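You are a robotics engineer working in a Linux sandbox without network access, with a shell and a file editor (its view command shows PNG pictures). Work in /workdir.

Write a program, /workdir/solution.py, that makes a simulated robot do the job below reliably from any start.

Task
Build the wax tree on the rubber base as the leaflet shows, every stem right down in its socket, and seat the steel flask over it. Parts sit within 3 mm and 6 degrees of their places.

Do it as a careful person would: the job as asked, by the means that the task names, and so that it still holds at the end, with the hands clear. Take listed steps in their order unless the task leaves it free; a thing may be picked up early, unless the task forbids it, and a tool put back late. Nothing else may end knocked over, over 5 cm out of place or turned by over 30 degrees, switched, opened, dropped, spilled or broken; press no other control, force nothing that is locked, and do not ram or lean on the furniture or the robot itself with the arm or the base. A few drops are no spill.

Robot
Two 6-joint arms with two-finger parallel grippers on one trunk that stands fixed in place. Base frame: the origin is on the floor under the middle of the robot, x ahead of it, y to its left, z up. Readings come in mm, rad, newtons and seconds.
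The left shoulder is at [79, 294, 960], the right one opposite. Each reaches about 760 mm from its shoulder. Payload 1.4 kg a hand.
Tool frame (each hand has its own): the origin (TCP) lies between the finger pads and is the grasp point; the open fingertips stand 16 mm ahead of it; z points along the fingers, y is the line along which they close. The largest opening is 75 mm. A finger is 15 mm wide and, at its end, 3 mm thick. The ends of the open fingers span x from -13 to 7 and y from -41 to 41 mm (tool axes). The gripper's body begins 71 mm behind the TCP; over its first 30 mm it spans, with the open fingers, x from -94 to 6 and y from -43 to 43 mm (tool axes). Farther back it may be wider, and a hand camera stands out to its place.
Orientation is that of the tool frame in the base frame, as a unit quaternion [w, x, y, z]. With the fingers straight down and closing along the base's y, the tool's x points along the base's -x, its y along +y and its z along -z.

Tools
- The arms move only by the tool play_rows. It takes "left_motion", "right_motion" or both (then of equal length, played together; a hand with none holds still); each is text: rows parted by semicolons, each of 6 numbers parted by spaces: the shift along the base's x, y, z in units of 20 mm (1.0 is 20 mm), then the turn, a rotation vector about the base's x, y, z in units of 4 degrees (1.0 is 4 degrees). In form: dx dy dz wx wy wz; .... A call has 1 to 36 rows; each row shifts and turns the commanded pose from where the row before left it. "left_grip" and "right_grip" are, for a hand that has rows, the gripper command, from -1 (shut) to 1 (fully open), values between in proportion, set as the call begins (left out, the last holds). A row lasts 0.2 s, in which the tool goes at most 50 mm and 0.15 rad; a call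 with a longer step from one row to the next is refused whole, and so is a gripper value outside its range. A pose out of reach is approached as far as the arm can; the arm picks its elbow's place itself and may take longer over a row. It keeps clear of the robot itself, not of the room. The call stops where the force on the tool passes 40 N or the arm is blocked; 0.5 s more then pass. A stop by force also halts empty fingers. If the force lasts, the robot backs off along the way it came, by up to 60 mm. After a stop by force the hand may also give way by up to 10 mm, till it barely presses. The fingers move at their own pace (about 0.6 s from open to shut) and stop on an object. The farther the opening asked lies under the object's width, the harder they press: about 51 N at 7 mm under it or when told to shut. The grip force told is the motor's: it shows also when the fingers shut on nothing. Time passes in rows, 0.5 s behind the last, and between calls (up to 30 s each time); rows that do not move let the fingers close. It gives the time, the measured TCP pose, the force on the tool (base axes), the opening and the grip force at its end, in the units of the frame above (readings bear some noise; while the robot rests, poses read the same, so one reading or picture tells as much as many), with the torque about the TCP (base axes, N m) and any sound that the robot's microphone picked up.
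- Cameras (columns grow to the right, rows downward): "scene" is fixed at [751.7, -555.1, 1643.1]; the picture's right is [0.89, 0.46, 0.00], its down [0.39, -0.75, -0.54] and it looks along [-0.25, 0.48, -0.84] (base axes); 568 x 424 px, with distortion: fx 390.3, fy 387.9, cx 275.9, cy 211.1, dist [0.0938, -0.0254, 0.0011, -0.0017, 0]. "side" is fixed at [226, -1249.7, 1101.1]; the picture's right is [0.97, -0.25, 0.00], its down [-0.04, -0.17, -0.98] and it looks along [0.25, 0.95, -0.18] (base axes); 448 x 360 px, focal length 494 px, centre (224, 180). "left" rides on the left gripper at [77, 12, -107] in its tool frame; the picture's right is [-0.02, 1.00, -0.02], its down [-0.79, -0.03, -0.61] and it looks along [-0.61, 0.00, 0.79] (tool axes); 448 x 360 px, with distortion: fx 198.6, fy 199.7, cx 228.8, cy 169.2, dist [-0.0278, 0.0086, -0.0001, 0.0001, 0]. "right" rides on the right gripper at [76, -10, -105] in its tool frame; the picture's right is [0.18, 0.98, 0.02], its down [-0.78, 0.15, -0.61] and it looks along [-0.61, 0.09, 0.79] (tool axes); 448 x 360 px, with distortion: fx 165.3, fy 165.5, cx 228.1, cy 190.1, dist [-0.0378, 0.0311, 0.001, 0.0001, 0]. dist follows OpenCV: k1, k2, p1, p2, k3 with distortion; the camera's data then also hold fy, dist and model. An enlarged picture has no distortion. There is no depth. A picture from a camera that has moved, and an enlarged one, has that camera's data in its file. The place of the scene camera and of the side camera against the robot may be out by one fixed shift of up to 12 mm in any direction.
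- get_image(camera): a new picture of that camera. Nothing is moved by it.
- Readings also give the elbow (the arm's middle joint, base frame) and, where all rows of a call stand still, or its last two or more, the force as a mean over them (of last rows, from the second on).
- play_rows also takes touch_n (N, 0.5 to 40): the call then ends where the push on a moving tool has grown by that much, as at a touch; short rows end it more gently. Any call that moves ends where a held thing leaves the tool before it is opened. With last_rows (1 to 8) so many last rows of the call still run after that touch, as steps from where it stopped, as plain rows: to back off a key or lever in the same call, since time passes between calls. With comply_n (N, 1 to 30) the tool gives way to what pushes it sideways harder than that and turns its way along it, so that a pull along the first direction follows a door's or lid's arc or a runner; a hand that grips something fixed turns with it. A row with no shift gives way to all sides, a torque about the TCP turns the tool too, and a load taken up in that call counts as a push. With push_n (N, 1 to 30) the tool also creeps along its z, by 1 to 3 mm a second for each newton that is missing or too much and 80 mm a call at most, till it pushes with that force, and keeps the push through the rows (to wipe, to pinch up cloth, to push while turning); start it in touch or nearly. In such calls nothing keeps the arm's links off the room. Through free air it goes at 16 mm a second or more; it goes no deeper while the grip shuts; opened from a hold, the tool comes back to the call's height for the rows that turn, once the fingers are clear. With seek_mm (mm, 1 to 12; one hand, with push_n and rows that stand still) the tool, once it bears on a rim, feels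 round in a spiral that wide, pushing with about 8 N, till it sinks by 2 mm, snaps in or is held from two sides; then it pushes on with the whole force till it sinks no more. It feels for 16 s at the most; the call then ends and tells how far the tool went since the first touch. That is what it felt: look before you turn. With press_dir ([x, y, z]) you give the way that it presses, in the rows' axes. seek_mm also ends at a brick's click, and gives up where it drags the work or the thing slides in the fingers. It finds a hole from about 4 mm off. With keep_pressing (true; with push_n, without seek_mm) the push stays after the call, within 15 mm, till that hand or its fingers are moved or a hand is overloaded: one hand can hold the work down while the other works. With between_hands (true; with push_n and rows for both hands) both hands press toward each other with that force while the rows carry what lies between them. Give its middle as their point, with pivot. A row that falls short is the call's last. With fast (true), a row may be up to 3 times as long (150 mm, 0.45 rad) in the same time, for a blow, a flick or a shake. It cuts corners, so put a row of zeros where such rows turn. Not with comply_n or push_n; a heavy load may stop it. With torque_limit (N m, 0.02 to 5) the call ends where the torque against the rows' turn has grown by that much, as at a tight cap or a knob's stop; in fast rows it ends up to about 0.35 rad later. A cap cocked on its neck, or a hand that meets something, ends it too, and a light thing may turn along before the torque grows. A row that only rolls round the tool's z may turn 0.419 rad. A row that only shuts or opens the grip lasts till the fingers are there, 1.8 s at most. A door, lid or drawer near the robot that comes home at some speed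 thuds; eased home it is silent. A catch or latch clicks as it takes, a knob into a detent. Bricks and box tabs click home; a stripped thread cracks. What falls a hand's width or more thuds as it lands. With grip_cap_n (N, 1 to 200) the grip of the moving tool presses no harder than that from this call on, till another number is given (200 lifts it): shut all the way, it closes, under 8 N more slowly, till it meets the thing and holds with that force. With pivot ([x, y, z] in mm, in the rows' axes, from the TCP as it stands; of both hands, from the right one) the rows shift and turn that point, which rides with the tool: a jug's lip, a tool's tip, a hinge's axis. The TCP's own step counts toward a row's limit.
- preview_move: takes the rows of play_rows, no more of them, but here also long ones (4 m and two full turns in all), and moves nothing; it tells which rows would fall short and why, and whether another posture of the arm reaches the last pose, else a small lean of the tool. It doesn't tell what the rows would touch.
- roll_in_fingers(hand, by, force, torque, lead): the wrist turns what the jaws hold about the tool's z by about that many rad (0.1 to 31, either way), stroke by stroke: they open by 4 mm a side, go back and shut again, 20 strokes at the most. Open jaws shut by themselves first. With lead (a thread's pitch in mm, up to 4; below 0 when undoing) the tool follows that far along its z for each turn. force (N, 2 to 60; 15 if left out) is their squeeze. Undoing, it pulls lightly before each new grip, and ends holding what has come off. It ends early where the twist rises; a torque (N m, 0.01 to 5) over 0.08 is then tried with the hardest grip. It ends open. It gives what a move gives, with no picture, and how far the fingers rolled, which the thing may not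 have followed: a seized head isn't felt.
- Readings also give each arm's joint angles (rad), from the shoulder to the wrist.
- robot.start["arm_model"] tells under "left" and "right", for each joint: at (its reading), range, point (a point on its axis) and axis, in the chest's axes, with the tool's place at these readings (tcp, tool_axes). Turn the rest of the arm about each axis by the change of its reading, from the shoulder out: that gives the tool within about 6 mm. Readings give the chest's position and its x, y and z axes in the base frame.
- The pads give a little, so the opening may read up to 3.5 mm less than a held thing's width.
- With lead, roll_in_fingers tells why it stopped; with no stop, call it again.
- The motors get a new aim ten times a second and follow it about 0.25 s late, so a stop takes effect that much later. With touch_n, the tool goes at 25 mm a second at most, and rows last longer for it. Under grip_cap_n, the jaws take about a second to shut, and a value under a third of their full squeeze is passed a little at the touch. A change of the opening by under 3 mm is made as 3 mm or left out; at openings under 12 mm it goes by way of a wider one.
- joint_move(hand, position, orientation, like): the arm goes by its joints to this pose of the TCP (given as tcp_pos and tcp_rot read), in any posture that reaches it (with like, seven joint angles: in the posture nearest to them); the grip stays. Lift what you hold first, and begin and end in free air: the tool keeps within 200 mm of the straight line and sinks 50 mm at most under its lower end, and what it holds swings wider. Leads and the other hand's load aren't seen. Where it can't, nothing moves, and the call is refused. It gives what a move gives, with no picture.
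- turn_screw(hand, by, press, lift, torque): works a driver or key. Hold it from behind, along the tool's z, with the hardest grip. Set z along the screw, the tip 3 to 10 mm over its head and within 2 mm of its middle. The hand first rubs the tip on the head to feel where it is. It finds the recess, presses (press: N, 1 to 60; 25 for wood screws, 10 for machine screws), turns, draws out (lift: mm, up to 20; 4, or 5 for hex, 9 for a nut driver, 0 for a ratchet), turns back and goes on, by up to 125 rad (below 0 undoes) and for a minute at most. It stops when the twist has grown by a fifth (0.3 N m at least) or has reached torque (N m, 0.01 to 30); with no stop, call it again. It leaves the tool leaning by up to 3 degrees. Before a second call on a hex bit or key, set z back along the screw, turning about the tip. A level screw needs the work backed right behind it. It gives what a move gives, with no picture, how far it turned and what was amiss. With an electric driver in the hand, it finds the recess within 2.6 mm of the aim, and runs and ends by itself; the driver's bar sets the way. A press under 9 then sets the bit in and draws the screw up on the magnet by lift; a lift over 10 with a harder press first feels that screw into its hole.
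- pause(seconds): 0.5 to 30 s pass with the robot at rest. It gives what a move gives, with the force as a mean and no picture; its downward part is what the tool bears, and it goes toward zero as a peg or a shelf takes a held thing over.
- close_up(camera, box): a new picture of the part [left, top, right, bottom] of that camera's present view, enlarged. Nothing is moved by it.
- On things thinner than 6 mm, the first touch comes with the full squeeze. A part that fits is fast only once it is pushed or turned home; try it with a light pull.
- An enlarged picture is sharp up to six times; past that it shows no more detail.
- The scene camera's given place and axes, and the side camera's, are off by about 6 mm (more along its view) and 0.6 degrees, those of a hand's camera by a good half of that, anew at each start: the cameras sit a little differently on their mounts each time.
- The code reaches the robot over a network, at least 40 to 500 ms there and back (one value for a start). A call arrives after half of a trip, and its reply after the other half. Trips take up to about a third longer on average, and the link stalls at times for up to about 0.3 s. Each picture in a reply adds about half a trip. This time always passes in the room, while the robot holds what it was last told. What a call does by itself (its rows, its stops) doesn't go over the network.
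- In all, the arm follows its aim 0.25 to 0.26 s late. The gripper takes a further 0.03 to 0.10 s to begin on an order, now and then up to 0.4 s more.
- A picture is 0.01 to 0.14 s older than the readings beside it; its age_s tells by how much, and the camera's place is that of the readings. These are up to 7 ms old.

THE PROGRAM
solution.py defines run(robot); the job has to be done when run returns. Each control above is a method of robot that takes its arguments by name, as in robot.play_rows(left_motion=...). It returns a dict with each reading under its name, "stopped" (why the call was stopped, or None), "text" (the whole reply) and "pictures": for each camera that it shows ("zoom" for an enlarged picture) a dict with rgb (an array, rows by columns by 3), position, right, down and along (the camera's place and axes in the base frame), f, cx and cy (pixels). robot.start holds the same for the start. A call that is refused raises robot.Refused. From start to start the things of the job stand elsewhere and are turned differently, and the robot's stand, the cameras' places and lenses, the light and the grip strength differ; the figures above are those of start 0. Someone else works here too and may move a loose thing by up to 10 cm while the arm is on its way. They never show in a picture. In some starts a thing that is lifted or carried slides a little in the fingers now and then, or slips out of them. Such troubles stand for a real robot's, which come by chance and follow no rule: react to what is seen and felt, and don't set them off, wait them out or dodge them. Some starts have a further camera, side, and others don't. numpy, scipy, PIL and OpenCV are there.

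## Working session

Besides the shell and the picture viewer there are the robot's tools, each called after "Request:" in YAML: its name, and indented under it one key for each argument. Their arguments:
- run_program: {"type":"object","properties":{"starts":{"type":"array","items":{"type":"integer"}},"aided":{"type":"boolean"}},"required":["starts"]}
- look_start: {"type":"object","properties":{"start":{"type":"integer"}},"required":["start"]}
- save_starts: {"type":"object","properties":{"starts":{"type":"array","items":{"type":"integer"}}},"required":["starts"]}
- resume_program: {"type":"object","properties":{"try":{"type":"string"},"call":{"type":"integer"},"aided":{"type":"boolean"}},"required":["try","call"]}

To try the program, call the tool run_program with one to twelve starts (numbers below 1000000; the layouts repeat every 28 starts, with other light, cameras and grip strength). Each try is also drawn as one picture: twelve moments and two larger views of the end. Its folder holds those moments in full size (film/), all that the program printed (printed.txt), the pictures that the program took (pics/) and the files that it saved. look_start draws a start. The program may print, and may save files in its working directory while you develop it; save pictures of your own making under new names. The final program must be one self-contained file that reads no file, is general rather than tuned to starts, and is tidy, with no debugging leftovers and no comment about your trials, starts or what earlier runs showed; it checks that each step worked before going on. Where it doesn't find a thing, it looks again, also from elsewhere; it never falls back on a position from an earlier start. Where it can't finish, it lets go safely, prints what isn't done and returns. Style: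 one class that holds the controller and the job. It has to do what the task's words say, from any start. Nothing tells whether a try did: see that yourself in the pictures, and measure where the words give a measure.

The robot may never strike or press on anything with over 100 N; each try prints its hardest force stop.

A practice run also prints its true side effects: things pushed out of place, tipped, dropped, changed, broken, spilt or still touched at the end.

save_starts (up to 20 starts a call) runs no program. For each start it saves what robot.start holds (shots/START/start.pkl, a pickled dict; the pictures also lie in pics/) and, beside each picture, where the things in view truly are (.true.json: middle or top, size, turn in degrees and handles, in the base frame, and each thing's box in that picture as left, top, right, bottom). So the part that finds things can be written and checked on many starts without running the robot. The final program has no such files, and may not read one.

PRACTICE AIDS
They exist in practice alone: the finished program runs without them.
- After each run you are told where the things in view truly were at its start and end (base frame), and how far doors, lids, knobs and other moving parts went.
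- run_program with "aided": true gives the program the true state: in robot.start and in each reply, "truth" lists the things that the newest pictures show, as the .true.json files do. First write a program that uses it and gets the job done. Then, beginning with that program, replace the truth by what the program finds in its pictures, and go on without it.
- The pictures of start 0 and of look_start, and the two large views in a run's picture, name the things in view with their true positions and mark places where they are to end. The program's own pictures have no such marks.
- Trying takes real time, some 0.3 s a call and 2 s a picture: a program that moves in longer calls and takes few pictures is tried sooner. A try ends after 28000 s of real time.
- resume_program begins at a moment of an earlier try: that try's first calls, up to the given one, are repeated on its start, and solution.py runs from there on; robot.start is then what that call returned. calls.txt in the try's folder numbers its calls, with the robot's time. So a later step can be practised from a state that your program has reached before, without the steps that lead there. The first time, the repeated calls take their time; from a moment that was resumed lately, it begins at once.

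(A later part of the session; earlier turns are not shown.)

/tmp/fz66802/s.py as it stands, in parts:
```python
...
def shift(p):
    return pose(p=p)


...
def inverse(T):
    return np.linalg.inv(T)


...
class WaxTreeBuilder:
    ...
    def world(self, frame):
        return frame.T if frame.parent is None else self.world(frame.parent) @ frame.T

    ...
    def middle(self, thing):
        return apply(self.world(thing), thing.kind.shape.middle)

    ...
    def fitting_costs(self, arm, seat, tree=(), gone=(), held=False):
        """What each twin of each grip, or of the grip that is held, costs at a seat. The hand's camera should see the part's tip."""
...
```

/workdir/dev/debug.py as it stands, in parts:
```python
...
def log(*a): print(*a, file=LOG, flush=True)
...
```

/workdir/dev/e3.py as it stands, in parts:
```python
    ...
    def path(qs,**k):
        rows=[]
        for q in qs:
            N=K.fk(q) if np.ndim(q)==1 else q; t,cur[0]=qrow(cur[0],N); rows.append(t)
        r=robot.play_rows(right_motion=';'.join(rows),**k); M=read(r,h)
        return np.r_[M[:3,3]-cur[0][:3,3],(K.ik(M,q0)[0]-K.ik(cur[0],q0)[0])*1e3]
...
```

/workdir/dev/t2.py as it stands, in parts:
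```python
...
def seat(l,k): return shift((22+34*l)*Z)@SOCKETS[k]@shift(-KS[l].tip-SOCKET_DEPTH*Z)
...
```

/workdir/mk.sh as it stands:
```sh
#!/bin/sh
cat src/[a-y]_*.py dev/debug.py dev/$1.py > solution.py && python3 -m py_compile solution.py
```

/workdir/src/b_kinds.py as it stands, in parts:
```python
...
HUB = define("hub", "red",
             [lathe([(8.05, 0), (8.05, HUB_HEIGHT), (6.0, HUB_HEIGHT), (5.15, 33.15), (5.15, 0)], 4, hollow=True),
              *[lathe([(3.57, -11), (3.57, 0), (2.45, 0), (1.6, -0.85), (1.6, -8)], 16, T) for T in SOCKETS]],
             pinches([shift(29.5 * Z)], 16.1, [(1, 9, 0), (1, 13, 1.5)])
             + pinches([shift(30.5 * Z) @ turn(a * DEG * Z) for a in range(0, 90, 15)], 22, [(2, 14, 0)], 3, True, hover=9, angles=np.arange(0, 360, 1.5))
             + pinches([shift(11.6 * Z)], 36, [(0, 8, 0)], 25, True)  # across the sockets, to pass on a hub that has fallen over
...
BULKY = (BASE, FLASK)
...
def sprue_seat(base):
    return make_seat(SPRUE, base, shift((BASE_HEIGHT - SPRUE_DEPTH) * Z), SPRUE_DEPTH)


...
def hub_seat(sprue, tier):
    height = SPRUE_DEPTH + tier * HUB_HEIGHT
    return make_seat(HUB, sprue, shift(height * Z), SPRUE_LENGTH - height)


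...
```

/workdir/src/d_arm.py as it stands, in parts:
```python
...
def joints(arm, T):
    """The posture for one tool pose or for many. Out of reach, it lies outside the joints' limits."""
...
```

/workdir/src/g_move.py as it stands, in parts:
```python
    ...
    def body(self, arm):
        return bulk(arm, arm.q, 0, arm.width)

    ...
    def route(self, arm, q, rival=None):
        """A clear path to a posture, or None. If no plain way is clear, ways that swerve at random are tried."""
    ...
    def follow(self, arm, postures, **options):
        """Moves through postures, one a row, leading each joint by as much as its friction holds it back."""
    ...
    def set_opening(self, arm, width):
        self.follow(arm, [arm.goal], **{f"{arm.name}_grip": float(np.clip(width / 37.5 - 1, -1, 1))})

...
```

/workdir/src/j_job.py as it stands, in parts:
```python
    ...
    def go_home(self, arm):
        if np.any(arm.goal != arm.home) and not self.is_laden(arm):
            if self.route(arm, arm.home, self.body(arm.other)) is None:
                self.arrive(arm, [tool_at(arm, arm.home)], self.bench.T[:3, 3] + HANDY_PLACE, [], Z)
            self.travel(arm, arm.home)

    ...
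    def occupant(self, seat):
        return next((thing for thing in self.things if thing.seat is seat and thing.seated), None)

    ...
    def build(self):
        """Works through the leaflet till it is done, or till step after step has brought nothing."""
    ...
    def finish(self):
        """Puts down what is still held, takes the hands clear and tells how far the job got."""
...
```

```bash
cd /workdir && cat dev/debug.py && cat rs.sh && sed -n '/^def own_costs/,/^def run_up_for/p' src/d_arm.py | head -90; grep -n "def " src/e_belief.py src/f_look.py src/g_move.py | sed 's/src\///; s/    def //' | tr '\n' ';'
```

```text
# ================= DEV harness
import pickle, time, traceback, os
np.set_printoptions(precision=2, suppress=True, linewidth=220)
SAVE = False; VIEW = []
MAXFAIL = 16
import io, zlib, base64
def shared():
    S = {}
    for k in set(PARTS):
        S[k.name] = k
        for i, r in enumerate(k.rests+k.falls): S[k.name, i] = r
    return S
def seat_table(things):
    return [sprue_seat(things[0]), flask_seat(things[0])]+[hub_seat(things[2], i) for i in range(3)]+[x for h in things[3:6] for k in TIERS for x in ring_seats(h, k)]
def dump_state(b):
    ids = {id(v): k for k, v in shared().items()}; ids.update({id(a.lookouts): 'none' for a in b.arms}); ids[id(Record)] = 'Record'; f = io.BytesIO()
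    class P(pickle.Pickler):
        def persistent_id(_, o): return ids.get(id(o))
    P(f).dump(({k: v for k, v in vars(b).items() if k not in ('robot', 'film', 'meas', 'arr', 'cases', 'last_fit', 'pending')}, seat_table(b.things))); return zlib.compress(f.getvalue())
def load_state(b, data):
    S = shared() | {'none': None, 'Record': Record}; L = [a.lookouts for a in b.arms]
    class U(pickle.Unpickler):
        def persistent_load(_, k): return S[k]
    V, old = U(io.BytesIO(zlib.decompress(data))).load(); fresh = b.frames; vars(b).update(V); new = dict(zip(old, seat_table(b.things)))
    for f, g in zip(b.frames, fresh):
        for k, v in vars(g).items(): vars(f).setdefault(k, v)
    for t in b.things:
        if not hasattr(t, 'witness'): t.witness, t.sure = np.zeros(3), t.found
    b.surveyed = V.get('surveyed', True)
    for a, l in zip(b.arms, L): a.lookouts = l; vars(a).setdefault('free_trim', a.trim)
    for t in b.things:
        for k in ('seat', 'bound_for'):
            if getattr(t, k, None) in new: setattr(t, k, new[getattr(t, k)])
LOG = open('log.txt', 'w')
def log(*a): print(*a, file=LOG, flush=True)
def draw(view, fits, k=1):
    im = cv2.resize((255*(view.rgb[..., ::-1]/255)**.75).astype(np.uint8), None, fx=k, fy=k, interpolation=cv2.INTER_CUBIC)
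    for f in fits:
        if f is None: continue
        for p, g, o in zip(pixels(view, apply(f.T, f.edge.local)), f.good, f.edge.outline):
            cv2.circle(im, tuple(np.round((p+.5)*k-.5).astype(int).tolist()), 0 if g else 1, ((0, 255, 255) if o else (255, 255, 0)) if g else (255, 0, 255), -1)
    return im
class Tap:
    def __init__(s, robot): s.r = robot; s.start = globals().get('START', robot.start); s.Refused = robot.Refused; s.n = 0; s.tape = []; s.wait = 0
    def __getattr__(s, name):
        def call(**k):
            s.n += 1; t = time.time()
            try: r = getattr(s.r, name)(**k)
            except s.Refused as e:
                s.tape.append((name, k, str(e))); log(f'[{s.n}] refused', name, e); raise
            finally: s.wait += time.time()-t
            s.tape.append((name, k, {a: ({c: {x: y for x, y in p.items() if x != 'rgb'} for c, p in b.items()} if a == 'pictures' else b) for a, b in r.items() if a != 'text'}))
            if r.get('stopped') or 'out of reach' in r['text'] or 'sound' in r['text'] or 'heard' in r['text']: log(f'[{s.n}] !!', [l for l in r['text'].split('\n') if not l.startswith(('left_', 'right_', 'chest', 'clock'))])
            return r
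        return call
class Dbg(WaxTreeBuilder):
    def __init__(s, robot):
        s.film = {}; s.meas = []; s.arr = []; s.cases = []; super().__init__(robot)
    def checkpoint(s):
        os.makedirs('ck', exist_ok=True); open(f'ck/{s.robot.n}.pkl', 'wb').write(dump_state(s)); log(f'  ck [{s.robot.n}]')
        if s.failures > MAXFAIL: raise KeyError('gave up')
    def note_fit(s, arm, thing, seat):
        m = s.misfit(thing, seat).all; log(f'  fit [{s.robot.n}]', m[:3].round(1), (m[3:]/DEG).round(1), 'F', np.round(s.reply[arm.name+'_ft_force']), 'lag', difference(tool_at(arm, arm.goal), arm.T)[:3].round(1))
    def note_arrival(s, arm, start): s.pending = (arm, start)
    def observe(s, arm, *things, **k):
        r = super().observe(arm, *things, **k)
        if getattr(s, 'pending', None):
            a, st = s.pending; s.pending = None; s.arr.append(dict(n=s.robot.n, arm=a.name, start=st, goal=a.goal, trim=a.trim, lead=a.lead, read=a.read, q=a.q, err=a.errors.copy(), J=a.motion[:, :6]))
        return r
    def keep(s, view, tag):
        view.fits = getattr(view, 'fits', [])+[s.last_fit]; view.tags = getattr(view, 'tags', [])+[tag]
        s.film[view.n] = (view.camera.name+' '+' '.join(view.tags), cv2.imencode('.jpg', draw(view, view.fits), [1, 88])[1].tobytes())
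    def photograph(s, *a, **k):
        v = super().photograph(*a, **k); v.n = s.robot.n; VIEW[:] = [v]; return v
    def track(s, view, thing):
        s.quiet = True; s.tries = 0
        if SAVE:
            g, J = s.relation(thing, view.camera); m = s.middle(thing); eye = s.world(view.camera)
            s.cases.append((view.n, view.camera.name, thing.kind.name, g, J@s.doubt@J.T, eye, m, [(i.shape.points, i.shape.faces, i.T, i.colour, i.middle, i.radius) for i in s.scenery(view.camera) if i.owner is not thing and occluders([i], eye, m, thing.kind.shape.radius+5)]))
        ok = super().track(view, thing); s.quiet = False; s.report(view, thing, thing.kind, ok); return ok
    def measure(s, view, frame, kind, *a, **k):
        ok = super().measure(view, frame, kind, *a, **k)
        if getattr(s, 'quiet', 0): s.tries += 1
        else: s.tries = 1; s.report(view, frame, kind, ok)
        return ok
    def report(s, view, frame, kind, ok):
        f = s.last_fit; name = getattr(kind, 'name', 'fingers')[:6]; view = view if hasattr(view, 'n') else VIEW[0]
        if ok: s.meas.append((view.n, view.camera.name, name, f.T, f.info, {a.name: a.read for a in s.arms}, frame.parent is s.bench, s.world(frame), getattr(frame, 'name', '')))
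        t = f'{name} '+(f'q{f.quality:.2f} n{f.support} s{f.stem.sum()}/{len(f.stem)} m{f.twist@np.linalg.solve(s.last_doubt, f.twist):.0f}' if f else '-')+('*'*(s.tries-1) if ok else ' NO')
        log(f'      [{view.n}] {view.camera.name} {t}', np.r_[f.twist[:3], f.twist[3:]/DEG].round(1) if f else ''); s.keep(view, t)
    def identify(s, view, kind, places):
        ok = super().identify(view, kind, places); f = s.last_fit
        log(f'    [{view.n}] identify', view.camera.name, kind.name, places[0].round(), f and round(f.quality, 2), ok)
        if not hasattr(view, 'fits'): s.keep(view, f'?{kind.name[:6]} {f and round(f.quality, 2)}')
        return ok
def run(robot):
    tap = Tap(robot); t0 = time.time(); b = Dbg(tap)
    try: main(b)
    except Exception: log(traceback.format_exc()); print(traceback.format_exc().strip().split('\n')[-1])
    finally:
        if 'truth' in robot.start:
            for c in ('left', 'right', 'scene'): tap.get_image(camera=c)
        print('seated', sum(t.seated for t in b.things[1:]), f'calls {tap.n} time {time.time()-t0:.0f} wait {tap.wait:.0f} peak {__import__("resource").getrusage(0).ru_maxrss//1024} MB')
        pickle.dump(b.film, open('film.pkl', 'wb')); pickle.dump(b.cases, open('cases.pkl', 'wb')); pickle.dump(b.arr, open('arr.pkl', 'wb')); pickle.dump(b.meas, open('meas.pkl', 'wb')); pickle.dump((tap.start, tap.tape), open('tape.pkl', 'wb'))
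#!/bin/sh
# rs.sh RUN CALL [python statements] : solution.py that resumes from a checkpoint
d=$(ls -d runs/*$1 | tail -1)
python3 - "$d" "$2" "${3:-b.build()}" > dev/xr.py <<'PY'
import sys,base64
print(f"def main(b):\n    load_state(b,base64.b64decode(STATE)); b.robot.n={sys.argv[2]}\n    {sys.argv[3]}")
print('STATE=',base64.b64encode(open(f'{sys.argv[1]}/ck/{sys.argv[2]}.pkl','rb').read()))
import pickle,zlib,numpy as np
st=pickle.load(open(sys.argv[1]+'/tape.pkl','rb'))[0]
for p in st['pictures'].values(): p['rgb']=np.zeros_like(p['rgb'])
print('START=pickle.loads(zlib.decompress(base64.b64decode(',base64.b64encode(zlib.compress(pickle.dumps(st))),')))')
PY
./mk.sh xr
def own_costs(kind):
    """What each grip costs by itself. It is no good if more of the hand than its pads touches the part."""
    grips, points = kind.grips, studs(kind.shape, kind.shape.radius / 12)
    hands = open_hand(grips.T, grips.width + 9, grips.opening - 9)
    room = np.min([hand_distance(hands, share).min(1) for share in np.array_split(points, 16)], axis=0)
    return grips.cost + np.where(room > 1.2, 3 / np.clip(room, 1, 3), np.inf)


@functools.cache
def relay_costs(kind):
    """What it costs to set a part down from each grip and to fetch it anew: more if the hand can't lay it down as it should lie."""
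    dive = (kind.rests[0].T @ kind.twins[:, None] @ kind.grips.T)[..., 2, 2].min(0)
    return RELAY_COST * np.interp(dive, (-0.6, -0.3), (1, 2))


def fingertips(place, yaw, pitch, roll):
    """The pose of a hand whose shut fingertips are at a place."""
    return shift(place) @ turn(yaw * DEG * Z) @ turn(pitch * DEG * Y) @ turn(roll * DEG * X) @ turn(90 * DEG * Y) @ shift([-2.5, 0, -16])


def touch(T, cost=0.0, hover=0.0, press=0.0):
    """A way to set shut fingers on a part, told like a grip."""
    return Record(T=T, width=0.0, opening=0.0, cost=cost, rough=True, hover=hover, press=press)


@functools.cache
def hooks(kind):
    """Ways to draw a lying ring over the bench with shut fingertips: dipped steeply into its hole, or else pressed on its far wall."""
    points, ways = apply(turn(90 * DEG * X), studs(kind.shape, 1.5)), []
    for yaw, side in itertools.product(np.arange(0, 360, 10) * DEG, (1, -1)):
        for (pitch, place), roll in itertools.product(((57, (2, 0, 2.3)), (72, (0.7, 0, 1.2))), (12, 45)):
            ways.append(touch(turn(yaw * Z) @ fingertips(place, 0, pitch, side * roll), roll / 45, 9, 0.5))
        for (far, cost), (pitch, roll) in itertools.product(((13.5, 8), (10.5, 11), (0, 28), (-8, 30)), ((28, 85), (35, 85), (35, 60), (45, 30))):
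            T = turn(yaw * Z) @ fingertips([far, 0, 10], 0, pitch, side * roll)
            for _ in range(5):
                T[2, 3] -= hand_distance(open_hand(T[None], 0, 0), points).min()
            ways.append(touch(T, cost, 9, 3))
    ways = table(ways)
    ways.T = turn(-90 * DEG * X) @ ways.T
    return ways


# Ways to set shut fingertips before one side of a ring that stands in the rack, so as to swivel it on its stem.
PRODS = table([touch(fingertips([x, -9, 0], *angles)) for x, *angles in itertools.product((-10, 10), (60, 90, 120), (25, 40, 55, 75), range(-90, 91, 45))])


def passing_costs(giver, kind, held, width, opening):
    """What it costs the other hand, for each twin of each grip, to take over a part that a hand holds like this."""
    tools = (held @ kind.twins[:, None] @ kind.grips.T).reshape(-1, 4, 4)
    cost = np.resize(np.where(kind.grips.hover > 0, np.inf, own_costs(kind)), len(tools))
    cost += np.interp(tools[:, 2, 2], (-0.85, -0.5, 0.5), (4, 0, 0), np.inf, np.inf)  # the wrists can't turn the hands to face each other
    points = [FINE_STUDS + np.sign(FINE_STUDS) * Y * (span / 2 - 10) for span in (width, width + opening)]
    points = np.vstack(points + [hand_studs(open_hand(np.eye(4), width, 0))[0]])
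    margins = np.interp(points[:, 2], (-50, -30), (16, 0))
    for back, stride, weight in ((0, 9, 0), (0, 1, 12), (12, 1, 4)):
        live = np.isfinite(cost)
        poses = tools[live] @ shift(-back * Z)
        taker = open_hand(poses, *[np.resize(span, len(live))[live] for span in (kind.grips.width, kind.grips.opening)])
        room = (hand_distance(taker, points[::stride]) - margins[::stride]).min(1)
        for body, owner in ((taker, giver), (open_hand(inverse(poses), width, opening), giver.other)):
            carried = owner.ball_links == 6
            room = np.minimum(room, (hand_distance(body, owner.ball_points[carried]) - owner.ball_radii[carried] - 6).min(1))
        cost[live] += np.where(room > 2, weight / np.clip(room, 1, 10), np.inf)
    return cost.reshape(len(kind.twins), -1)


@functools.cache
def passing_table(giver, kind, k):
    return passing_costs(giver, kind, inverse(kind.grips.T[k]), kind.grips.width[k], min(kind.grips.opening[k], OPEN_TO_LEAVE)).min(0)


def onward_costs(arm, kind, taking, fitting):
    """What it costs to seat a part from each grip of a hand, given both hands' fitting costs. Grips that are cheap to take may pass it on."""
    onward = fitting[arm].copy()
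    for k in np.argsort(taking)[:80 * (kind not in BULKY)]:
        if taking[k] + PASSING_COST + 4 + fitting[arm.other].min() < (taking + onward).min():
            onward[k] = min(onward[k], PASSING_COST + (passing_table(arm, kind, k) + fitting[arm.other]).min())
    return onward


def arm_distance(body, points):
    """Distance of the arm's links and of its camera from the nearest of some points, for each posture."""
    return (KDTree(points).query(body.balls, distance_upper_bound=120)[0] - body.radii).min(1)


def arms_distance(body, rival):
    """Distance between an arm in each of its postures and the other arm in any of its postures."""
    guard = body.radii + np.where(np.arange(len(body.radii)) < 17, 38, 6)
    room = (KDTree(hand_studs(rival).reshape(-1, 3)).query(body.balls, distance_upper_bound=150)[0] - guard).min(1)
    for centres in rival.balls:
e_belief.py:6:__init__(self, robot):;e_belief.py:27:add_frame(self, frame, parent, T, doubt):;e_belief.py:34:add_camera(self, name, parent, T, doubt):;e_belief.py:37:add_arm(self, name):;e_belief.py:50:take_readings(self, reply):;e_belief.py:60:refresh(self, arm):;e_belief.py:65:world(self, frame):;e_belief.py:68:sensitivity(self, frame):;e_belief.py:74:relation(self, frame, to):;e_belief.py:78:loosen(self, frame, doubt):;e_belief.py:81:attach(self, thing, parent):;e_belief.py:88:relabel(self, thing, T):;e_belief.py:94:fade(self, frame, kept, doubt):;e_belief.py:100:unsettle(self, thing, amount=1.0):;e_belief.py:118:assume(self, thing, parent, T, doubt):;e_belief.py:124:learn(self, J, noise, info, pull):;e_belief.py:138:belief(self):;e_belief.py:141:return_to(self, belief):;e_belief.py:149:lose(self, thing):;e_belief.py:157:surface(self, thing):;e_belief.py:160:middle(self, thing):;e_belief.py:163:carried_by(self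, frame):;e_belief.py:167:is_in_rack(self, thing):;e_belief.py:170:known(self, *but):;f_look.py:3:photograph(self, camera, box, scale=1):;f_look.py:7:zoom_on(self, camera, points, margin):;f_look.py:19:holders(self):;f_look.py:23:scenery(self, camera=None):;f_look.py:30:scenery_round(self, focus):;f_look.py:36:arm_scenery(self, arm, q, margin):;f_look.py:41:looks(self, thing):;f_look.py:45:in_the_way(self, camera, frame, kind):;f_look.py:50:shown(self, camera, thing):;f_look.py:56:measure(self, view, frame, kind, slack=0.12, least=0.6, stray=0):;f_look.py:85:is_new_side(self, camera, thing):;f_look.py:89:track(self, view, thing):;f_look.py:100:picture_of(self, camera, things, *points):;f_look.py:104:look(self, camera, things):;f_look.py:109:watch(self, arm, things):;f_look.py:126:best_pose(self, thing, poses, marks):;f_look.py:137:check_turn(self, thing):;f_look.py:147:find_in_hand(self, arm):;f_look.py:159:read_hole(self, camera):;f_look.py:175:look_at_fingers(self, camera, arm):;f_look.py:182:missing(self, kind):;f_look.py:185:rests(self, kind):;f_look.py:190:on_bench(self, view, uv, height):;f_look.py:196:within_reach(self, points):;f_look.py:200:spot_by_outline(self, view, kind):;f_look.py:215:spot_by_colour(self, view, kind):;f_look.py:232:identify(self, view, kind, places):;f_look.py:258:cross_check(self, camera):;f_look.py:267:chart(self, view):;f_look.py:288:scan(self, camera):;f_look.py:292:    follow_up(view, kind, spots):;f_look.py:316:in_plain_view(self, camera):;f_look.py:322:get_bearings(self, camera, count):;g_move.py:3:body(self, arm):;g_move.py:6:is_laden(self, arm):;g_move.py:10:obstacles(self, *but):;g_move.py:14:headroom(self, points):;g_move.py:19:dip(self, points, radii=0):;g_move.py:24:clearance(self, body, obstacles, rival=None):;g_move.py:40:route(self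, arm, q, rival=None):;g_move.py:63:play(self, arm, aims, **options):;g_move.py:81:start_afresh(self, arm, reply):;g_move.py:89:relax(self, arm):;g_move.py:93:follow(self, arm, postures, **options):;g_move.py:104:slide(self, arm, T, pace=4.0):;g_move.py:107:wiggle(self, arm, about, radius, twist):;g_move.py:113:set_opening(self, arm, width):;g_move.py:116:measure_friction(self, arm):;g_move.py:125:take_post(self, arm, focus, across, distance=190, rival=None, groups=(), scenery=(), loads=()):;
```

```bash
cd /workdir && sed -n 60,125p src/g_move.py; sed -n 100,156p src/e_belief.py; sed -n 126,158p src/f_look.py; cat /tmp/p2.py
```

```text
    # ------------------------------------------------------------ moving

    def play(self, arm, aims, **options):
        """Sends postures as rows. The robot rounds each row, so the sum of what was sent is kept."""
        rows = []
        for T in tool_at(arm, np.array(aims)):
            distance, angle = gap(arm.sent, T)
            for left in range(int(max(distance / 48, angle / 0.145)) + 1, 0, -1):
                step, spin = np.round((T[:3, 3] - arm.sent[:3, 3]) / left, 1), np.round(rotvec(T @ inverse(arm.sent)) / left, 3)
                arm.sent = pose((turn(spin) @ arm.sent)[:3, :3], arm.sent[:3, 3] + step)
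                rows.append(" ".join(f"{value:.6f}" for value in np.r_[step / 20, spin / (4 * DEG)]))
        for first in range(0, len(rows), 36):
            reply = self.robot.play_rows(**{f"{arm.name}_motion": ";".join(rows[first:first + 36])}, **options)
            self.take_readings(reply)
            self.reply = reply  # DEV
            reason = reply["stopped"] or next((value for key, value in reply.items() if "out of reach" in key), None)
            if reason:
                self.start_afresh(arm, reply)
                raise RuntimeError(f"the {arm.name} arm was stopped: {reason}")

    def start_afresh(self, arm, reply):
        """After a stop it is unknown how far the command had got, so it is set to where the arm is."""
        arm.sent = tool_pose(reply, arm.name)
        with contextlib.suppress(self.robot.Refused):
            self.take_readings(self.robot.joint_move(hand=arm.name, position=reply[f"{arm.name}_tcp_pos"], orientation=reply[f"{arm.name}_tcp_rot"],
                                                     like=reply[f"{arm.name}_joint angles"]))
        self.relax(arm)

    def relax(self, arm):
        """Makes the place where an arm has come to rest its goal, so that it presses on nothing."""
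        arm.goal, arm.trim, arm.lead = arm.q, arm.read - arm.q, np.zeros(6)

    def follow(self, arm, postures, **options):
        """Moves through postures, one a row, leading each joint by as much as its friction holds it back."""
        if overreach(arm, np.array(postures)) > max(0.07, overreach(arm, arm.goal) + 0.03):
            raise RuntimeError(f"the {arm.name} arm does not reach that far")
        aims = []
        for q in postures:
            friction = arm.friction * [1, stretch(arm, q) / stretch(arm, arm.home), 1, 1, 1, 1]
            arm.lead, arm.goal = np.clip(arm.lead + 4 * (q - arm.goal), -friction, friction), q
            aims.append(np.clip(q + arm.lead + arm.trim, arm.ends[0] + 0.015, arm.ends[1] - 0.015))
        self.play(arm, aims + aims[-1:], **options)

    def slide(self, arm, T, pace=4.0):
        self.follow(arm, straight_path(arm, tool_at(arm, arm.goal), T, pace))

    def wiggle(self, arm, about, radius, twist):
        """Spirals the tool out and in again round the z of a frame, twisting to and fro about it."""
        T, share = tool_at(arm, arm.goal), np.linspace(0, 1, 30)
        waves = np.sin(np.pi * share) ** 0.5 * np.array([np.cos(8 * np.pi * share), np.sin(8 * np.pi * share), np.sin(6 * np.pi * share)])
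        self.follow(arm, [joints(arm, nudge(about, np.r_[radius * x, radius * y, 0, 0, 0, twist * z]) @ inverse(about) @ T) for x, y, z in waves.T])

    def set_opening(self, arm, width):
        self.follow(arm, [arm.goal], **{f"{arm.name}_grip": float(np.clip(width / 37.5 - 1, -1, 1))})

    def measure_friction(self, arm):
        """Comes to one posture from both sides: half the difference is what each joint's friction holds back."""
        swing, stops = np.array([0.05, -0.05, 0.06, -0.06, -0.06, 0.06]), []
        self.follow(arm, np.linspace(arm.goal, arm.home, 5))
        for side in (1, -1, 1, -1):
            self.follow(arm, [arm.home + side * share * swing for share in (0.5, 1, 1, *np.linspace(1, 0, 8))])
            stops.append(side * arm.read)
        arm.friction = np.abs(np.mean(stops, axis=0))

    def take_post(self, arm, focus, across, distance=190, rival=None, groups=(), scenery=(), loads=()):
    def unsettle(self, thing, amount=1.0):
        """Allows for a thing, and all that carries it, having been moved by a touch."""
        if thing.parent is self.bench:
            loose = thing.rest.wobble >= 1
            self.loosen(thing, amount ** 2 * spread((0.8, 0.8, 0.1 * loose), (0.6 * loose, 0.6 * loose, 40 / thing.kind.shape.radius), thing.T))
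        elif thing.parent in self.arms:
            lever = adjoint(inverse(thing.T) @ shift(8 * Z))
            self.loosen(thing, amount ** 2 * lever @ spread((0.4, 0.15, 0.4), (0.6, 1.5, 0.6)) @ lever.T)
        elif thing.seated and thing.kind.play is not None:
            kept, place = np.exp(-amount ** 2 / 4), min(thing.seat.T @ thing.kind.twins, key=lambda T: gap(T, thing.T)[1])
            thing.T = nudge(place, kept * difference(place, thing.T))
            self.fade(thing, np.full(6, kept), (1 - kept ** 2) * thing.kind.play)
        else:
            lever = adjoint(shift(thing.kind.tip + 4 * Z))
            self.loosen(thing, amount ** 2 * lever @ spread((0.2, 0.2, 0.5), (1.5, 2.5, 1.2) if thing.kind in TIERS else 0.5) @ lever.T)
        if thing.parent in self.things:
            self.unsettle(thing.parent, amount)

    def assume(self, thing, parent, T, doubt):
        """Forgets where a thing was and starts from a guess."""
        thing.parent, thing.T = parent, T
        self.doubt[thing.slot] = self.doubt[:, thing.slot] = 0
        self.loosen(thing, doubt)

    def learn(self, J, noise, info, pull):
        """Takes a measured pose, in information form, into the filter. J is its sensitivity."""
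        cross = self.doubt @ J.T
        gain = cross @ np.linalg.inv(np.eye(6) + info @ (J @ cross + noise))
        change = gain @ pull
        self.doubt -= gain @ info @ cross.T
        self.doubt = (self.doubt + self.doubt.T) / 2
        for frame in self.frames:
            if hasattr(frame, "errors"):
                frame.errors += change[frame.slot].reshape(2, 6)
                self.refresh(frame)
            else:
                frame.T = nudge(frame.T, change[frame.slot])

    def belief(self):
        return self.doubt.copy(), [frame.T for frame in self.frames], [arm.errors.copy() for arm in self.arms], [thing.sure for thing in self.things]

    def return_to(self, belief):
        self.doubt = belief[0].copy()
        for frames, key, values in zip((self.frames, self.arms, self.things), ("T", "errors", "sure"), belief[1:]):
            for frame, value in zip(frames, values):
                setattr(frame, key, copy.copy(value))
        for arm in self.arms:
            self.refresh(arm)

    def lose(self, thing):
        if thing.found and not thing.sure:
            self.mistakes.append(Record(kind=thing.kind, witness=thing.witness, place=self.middle(thing)))
        thing.found = thing.sure = thing.checked = thing.seated = False
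        thing.seat = None
        for arm in self.arms:
            arm.load = None if arm.load is thing else arm.load

    def best_pose(self, thing, poses, marks):
        """Which of some poses of a part explains best how both hands' cameras show some parts. Those like the first are preferred."""
        points, scores = np.vstack([self.surface(mark) for mark in marks]), np.array([gap(T, poses[0])[1] for T in poses]) * (0.1 - 0.15 * len(marks))
        views = [self.zoom_on(arm.camera, points, 20) for arm in self.arms]
        for view, mark, (k, thing.T) in itertools.product(filter(None, views), marks, enumerate(poses)):
            fit = search_pose(view, self.looks(mark), [self.relation(mark, view.camera)[0]], spread(5, 4), self.in_the_way(view.camera, mark, mark.kind))
            scores[k] += fit.score if fit else 0
        thing.T = poses[0]
        log("  turn", scores[0].round(2), scores.argmax(), scores.max().round(2), np.median(scores).round(2))  # DEV
        return poses[scores.argmax() if scores.max() > scores[0] + 0.1 else 0]

    def check_turn(self, thing):
        """Tries all turns of a part on the bench; the base is judged by the tree that it carries."""
        spot, tree = shift(thing.T[:3, 3]), self.carried_by(thing)[-5:]
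        poses = [spot @ turn(yaw * Z) @ inverse(spot) @ thing.T for yaw in (np.arange(0, 360, 10) * DEG if tree else thing.rest.yaws)]
        if thing.kind in TIERS and thing.rest in thing.kind.falls:
            poses += [thing.T @ turn(angle * DEG * Y) for angle in range(15, 360, 15)]
        best = self.best_pose(thing, poses, tree or [thing])
        if best is not poses[0]:
            self.assume(thing, self.bench, best, thing.rest.doubt)

    def find_in_hand(self, arm):
        """Tries where a part may have slid to in the fingers. Tells whether it is seen there."""
        thing, pads = arm.load, shift(10 * Z)
        axes = [Y, X, Z, unit(X + Z), unit(X - Z)] if arm.grip.rough else [Y]
        poses = [thing.T] + [pads @ turn(angle * DEG * axis) @ inverse(pads) @ thing.T for axis in axes for angle in (-12, 12, -24, 24, -36, 36)]
        if thing.kind in TIERS:
            pivot = pads if arm.grip.rough else shift(thing.T[:3, 3])
            poses += [pivot @ turn(angle * DEG * thing.T[:3, 1]) @ inverse(pivot) @ thing.T for angle in range(15, 360, 15)]
        best = self.best_pose(thing, poses, [thing])
        self.assume(thing, arm, best, spread((5, 1, 5), (3, 8, 3), best))
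        return self.look(arm.camera, [thing])[0] | self.watch(arm, [thing])[0]

exec(open('/workdir/dev/fake.py').read())
R=np.random.default_rng(int(sys.argv[1])); t0=time.time()
while time.time()-t0<float(sys.argv[2]):
    r=R.choice([93,105,92,98,100,104,106,107,111,94]); import re
    txt=open(f'/workdir/runs/050_start{r}/log.txt').read(); kind=HUB if R.random()<.7 else SPRUE
    n=int(R.choice(re.findall(r'ck \[(\d+)\]\n(?:site[^\n]*\n)?costs[^\n]*\nPICK '+kind.name,txt))); L=[]
    def log(*a): L.append(a)
    b=restore(f'050_start{r}',n); b.troubled=False; b.failures=0
    T=[t for t in b.known() if t.kind is kind and not t.seated]; th=T[0]
    for t in T[1:]: t.found=False
    room=b.room_for(th); ok=BENCH_GRID[(room>(25 if kind is HUB else 45))&(BENCH_GRID[...,0]>230)&(BENCH_GRID[...,0]<620)&(abs(BENCH_GRID[...,1])<400)]; p=R.choice(ok); k=R.choice([0,1,1,3]) if kind is HUB else 0
    th.rest=kind.falls[k]; th.T=b.bench_seat(kind,p,R.uniform(0,6.3),th.rest).T; th.handled=True; th.parent=b.bench; t=time.time()
    for i in range(12):
        try: b.next_step()
        except RuntimeError as e: L.append(('T',str(e))); b.failures+=1; b.recover()
        if th.seated: break
    print(r,n,kind.name,k,p[:2].round(),'OK' if th.seated else 'FAIL',round(time.time()-t),'|',' '.join({'PICK':lambda a:f'P{a[3][0]}{a[4]:.0f}/{a[7]}','PASS':lambda a:f'pass{a[1]:.0f}','SET':lambda a:f'set{a[2][2]-b.bench.T[2,3]:.0f}','INSERT':lambda a:'I','ASIDE':lambda a:'aside','T':lambda a:'T:'+a[1][:22]}[a[0]](a) for a in L if a[0] in('PICK','PASS','SET','INSERT','ASIDE','T')),flush=True)
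```

```bash
cd /workdir && cat > dev/xd.py <<'EOF'
def main(b):
    R=np.random.default_rng(int(abs(b.robot.start['pictures']['scene']['position'][0])*1000)+int(b.robot.start['pictures']['scene']['rgb'].sum())); dropped=set()
    cheap=R.random()<.6; log('CHEAP',cheap)
    if cheap: HUB.grips.cost[HUB.grips.cost==25]=4
    def steps():
        yield [sprue_seat(b.base)]
        for tier in range(3): yield [hub_seat(b.occupant(sprue_seat(b.base)), tier)]
    deliver=b.deliver
    def drop(arm):
        th=arm.load; seat=th.bound_for
        if th.kind in BULKY or seat.parent is b.bench or id(seat) in dropped: return deliver(arm)
        dropped.add(id(seat)); c=b.fitting_costs(arm,seat,held=True)
        T=b.world(seat)@th.kind.twins[c.argmin()]@shift((seat.clear+22)*Z)@inverse(th.T); q=joints(arm,T) if c.min()<np.inf else arm.home
        b.go_home(arm.other); path=b.route(arm,q,b.body(arm.other))
        if path is None: path=b.route(arm,arm.home,b.body(arm.other))
        if path is not None: b.follow(arm,path[:max(2,int(len(path)*R.uniform(.15,.75)))])
        log('DROP',th.kind.name,(b.middle(th)-b.bench.T[:3,3]).round())
        b.set_opening(arm,arm.width+14); b.follow(arm,3*[arm.goal]); b.follow(arm,3*[arm.goal],**{f'{arm.name}_grip':-1.0})
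        raise RuntimeError('dropped')
    b.steps,b.deliver=steps,drop
    try: b.build()
    finally: b.finish()
EOF
sed -i 's/^MAXFAIL = 16/MAXFAIL = 12/' dev/debug.py; ./mk.sh xd && echo ok
```

```text
ok
```

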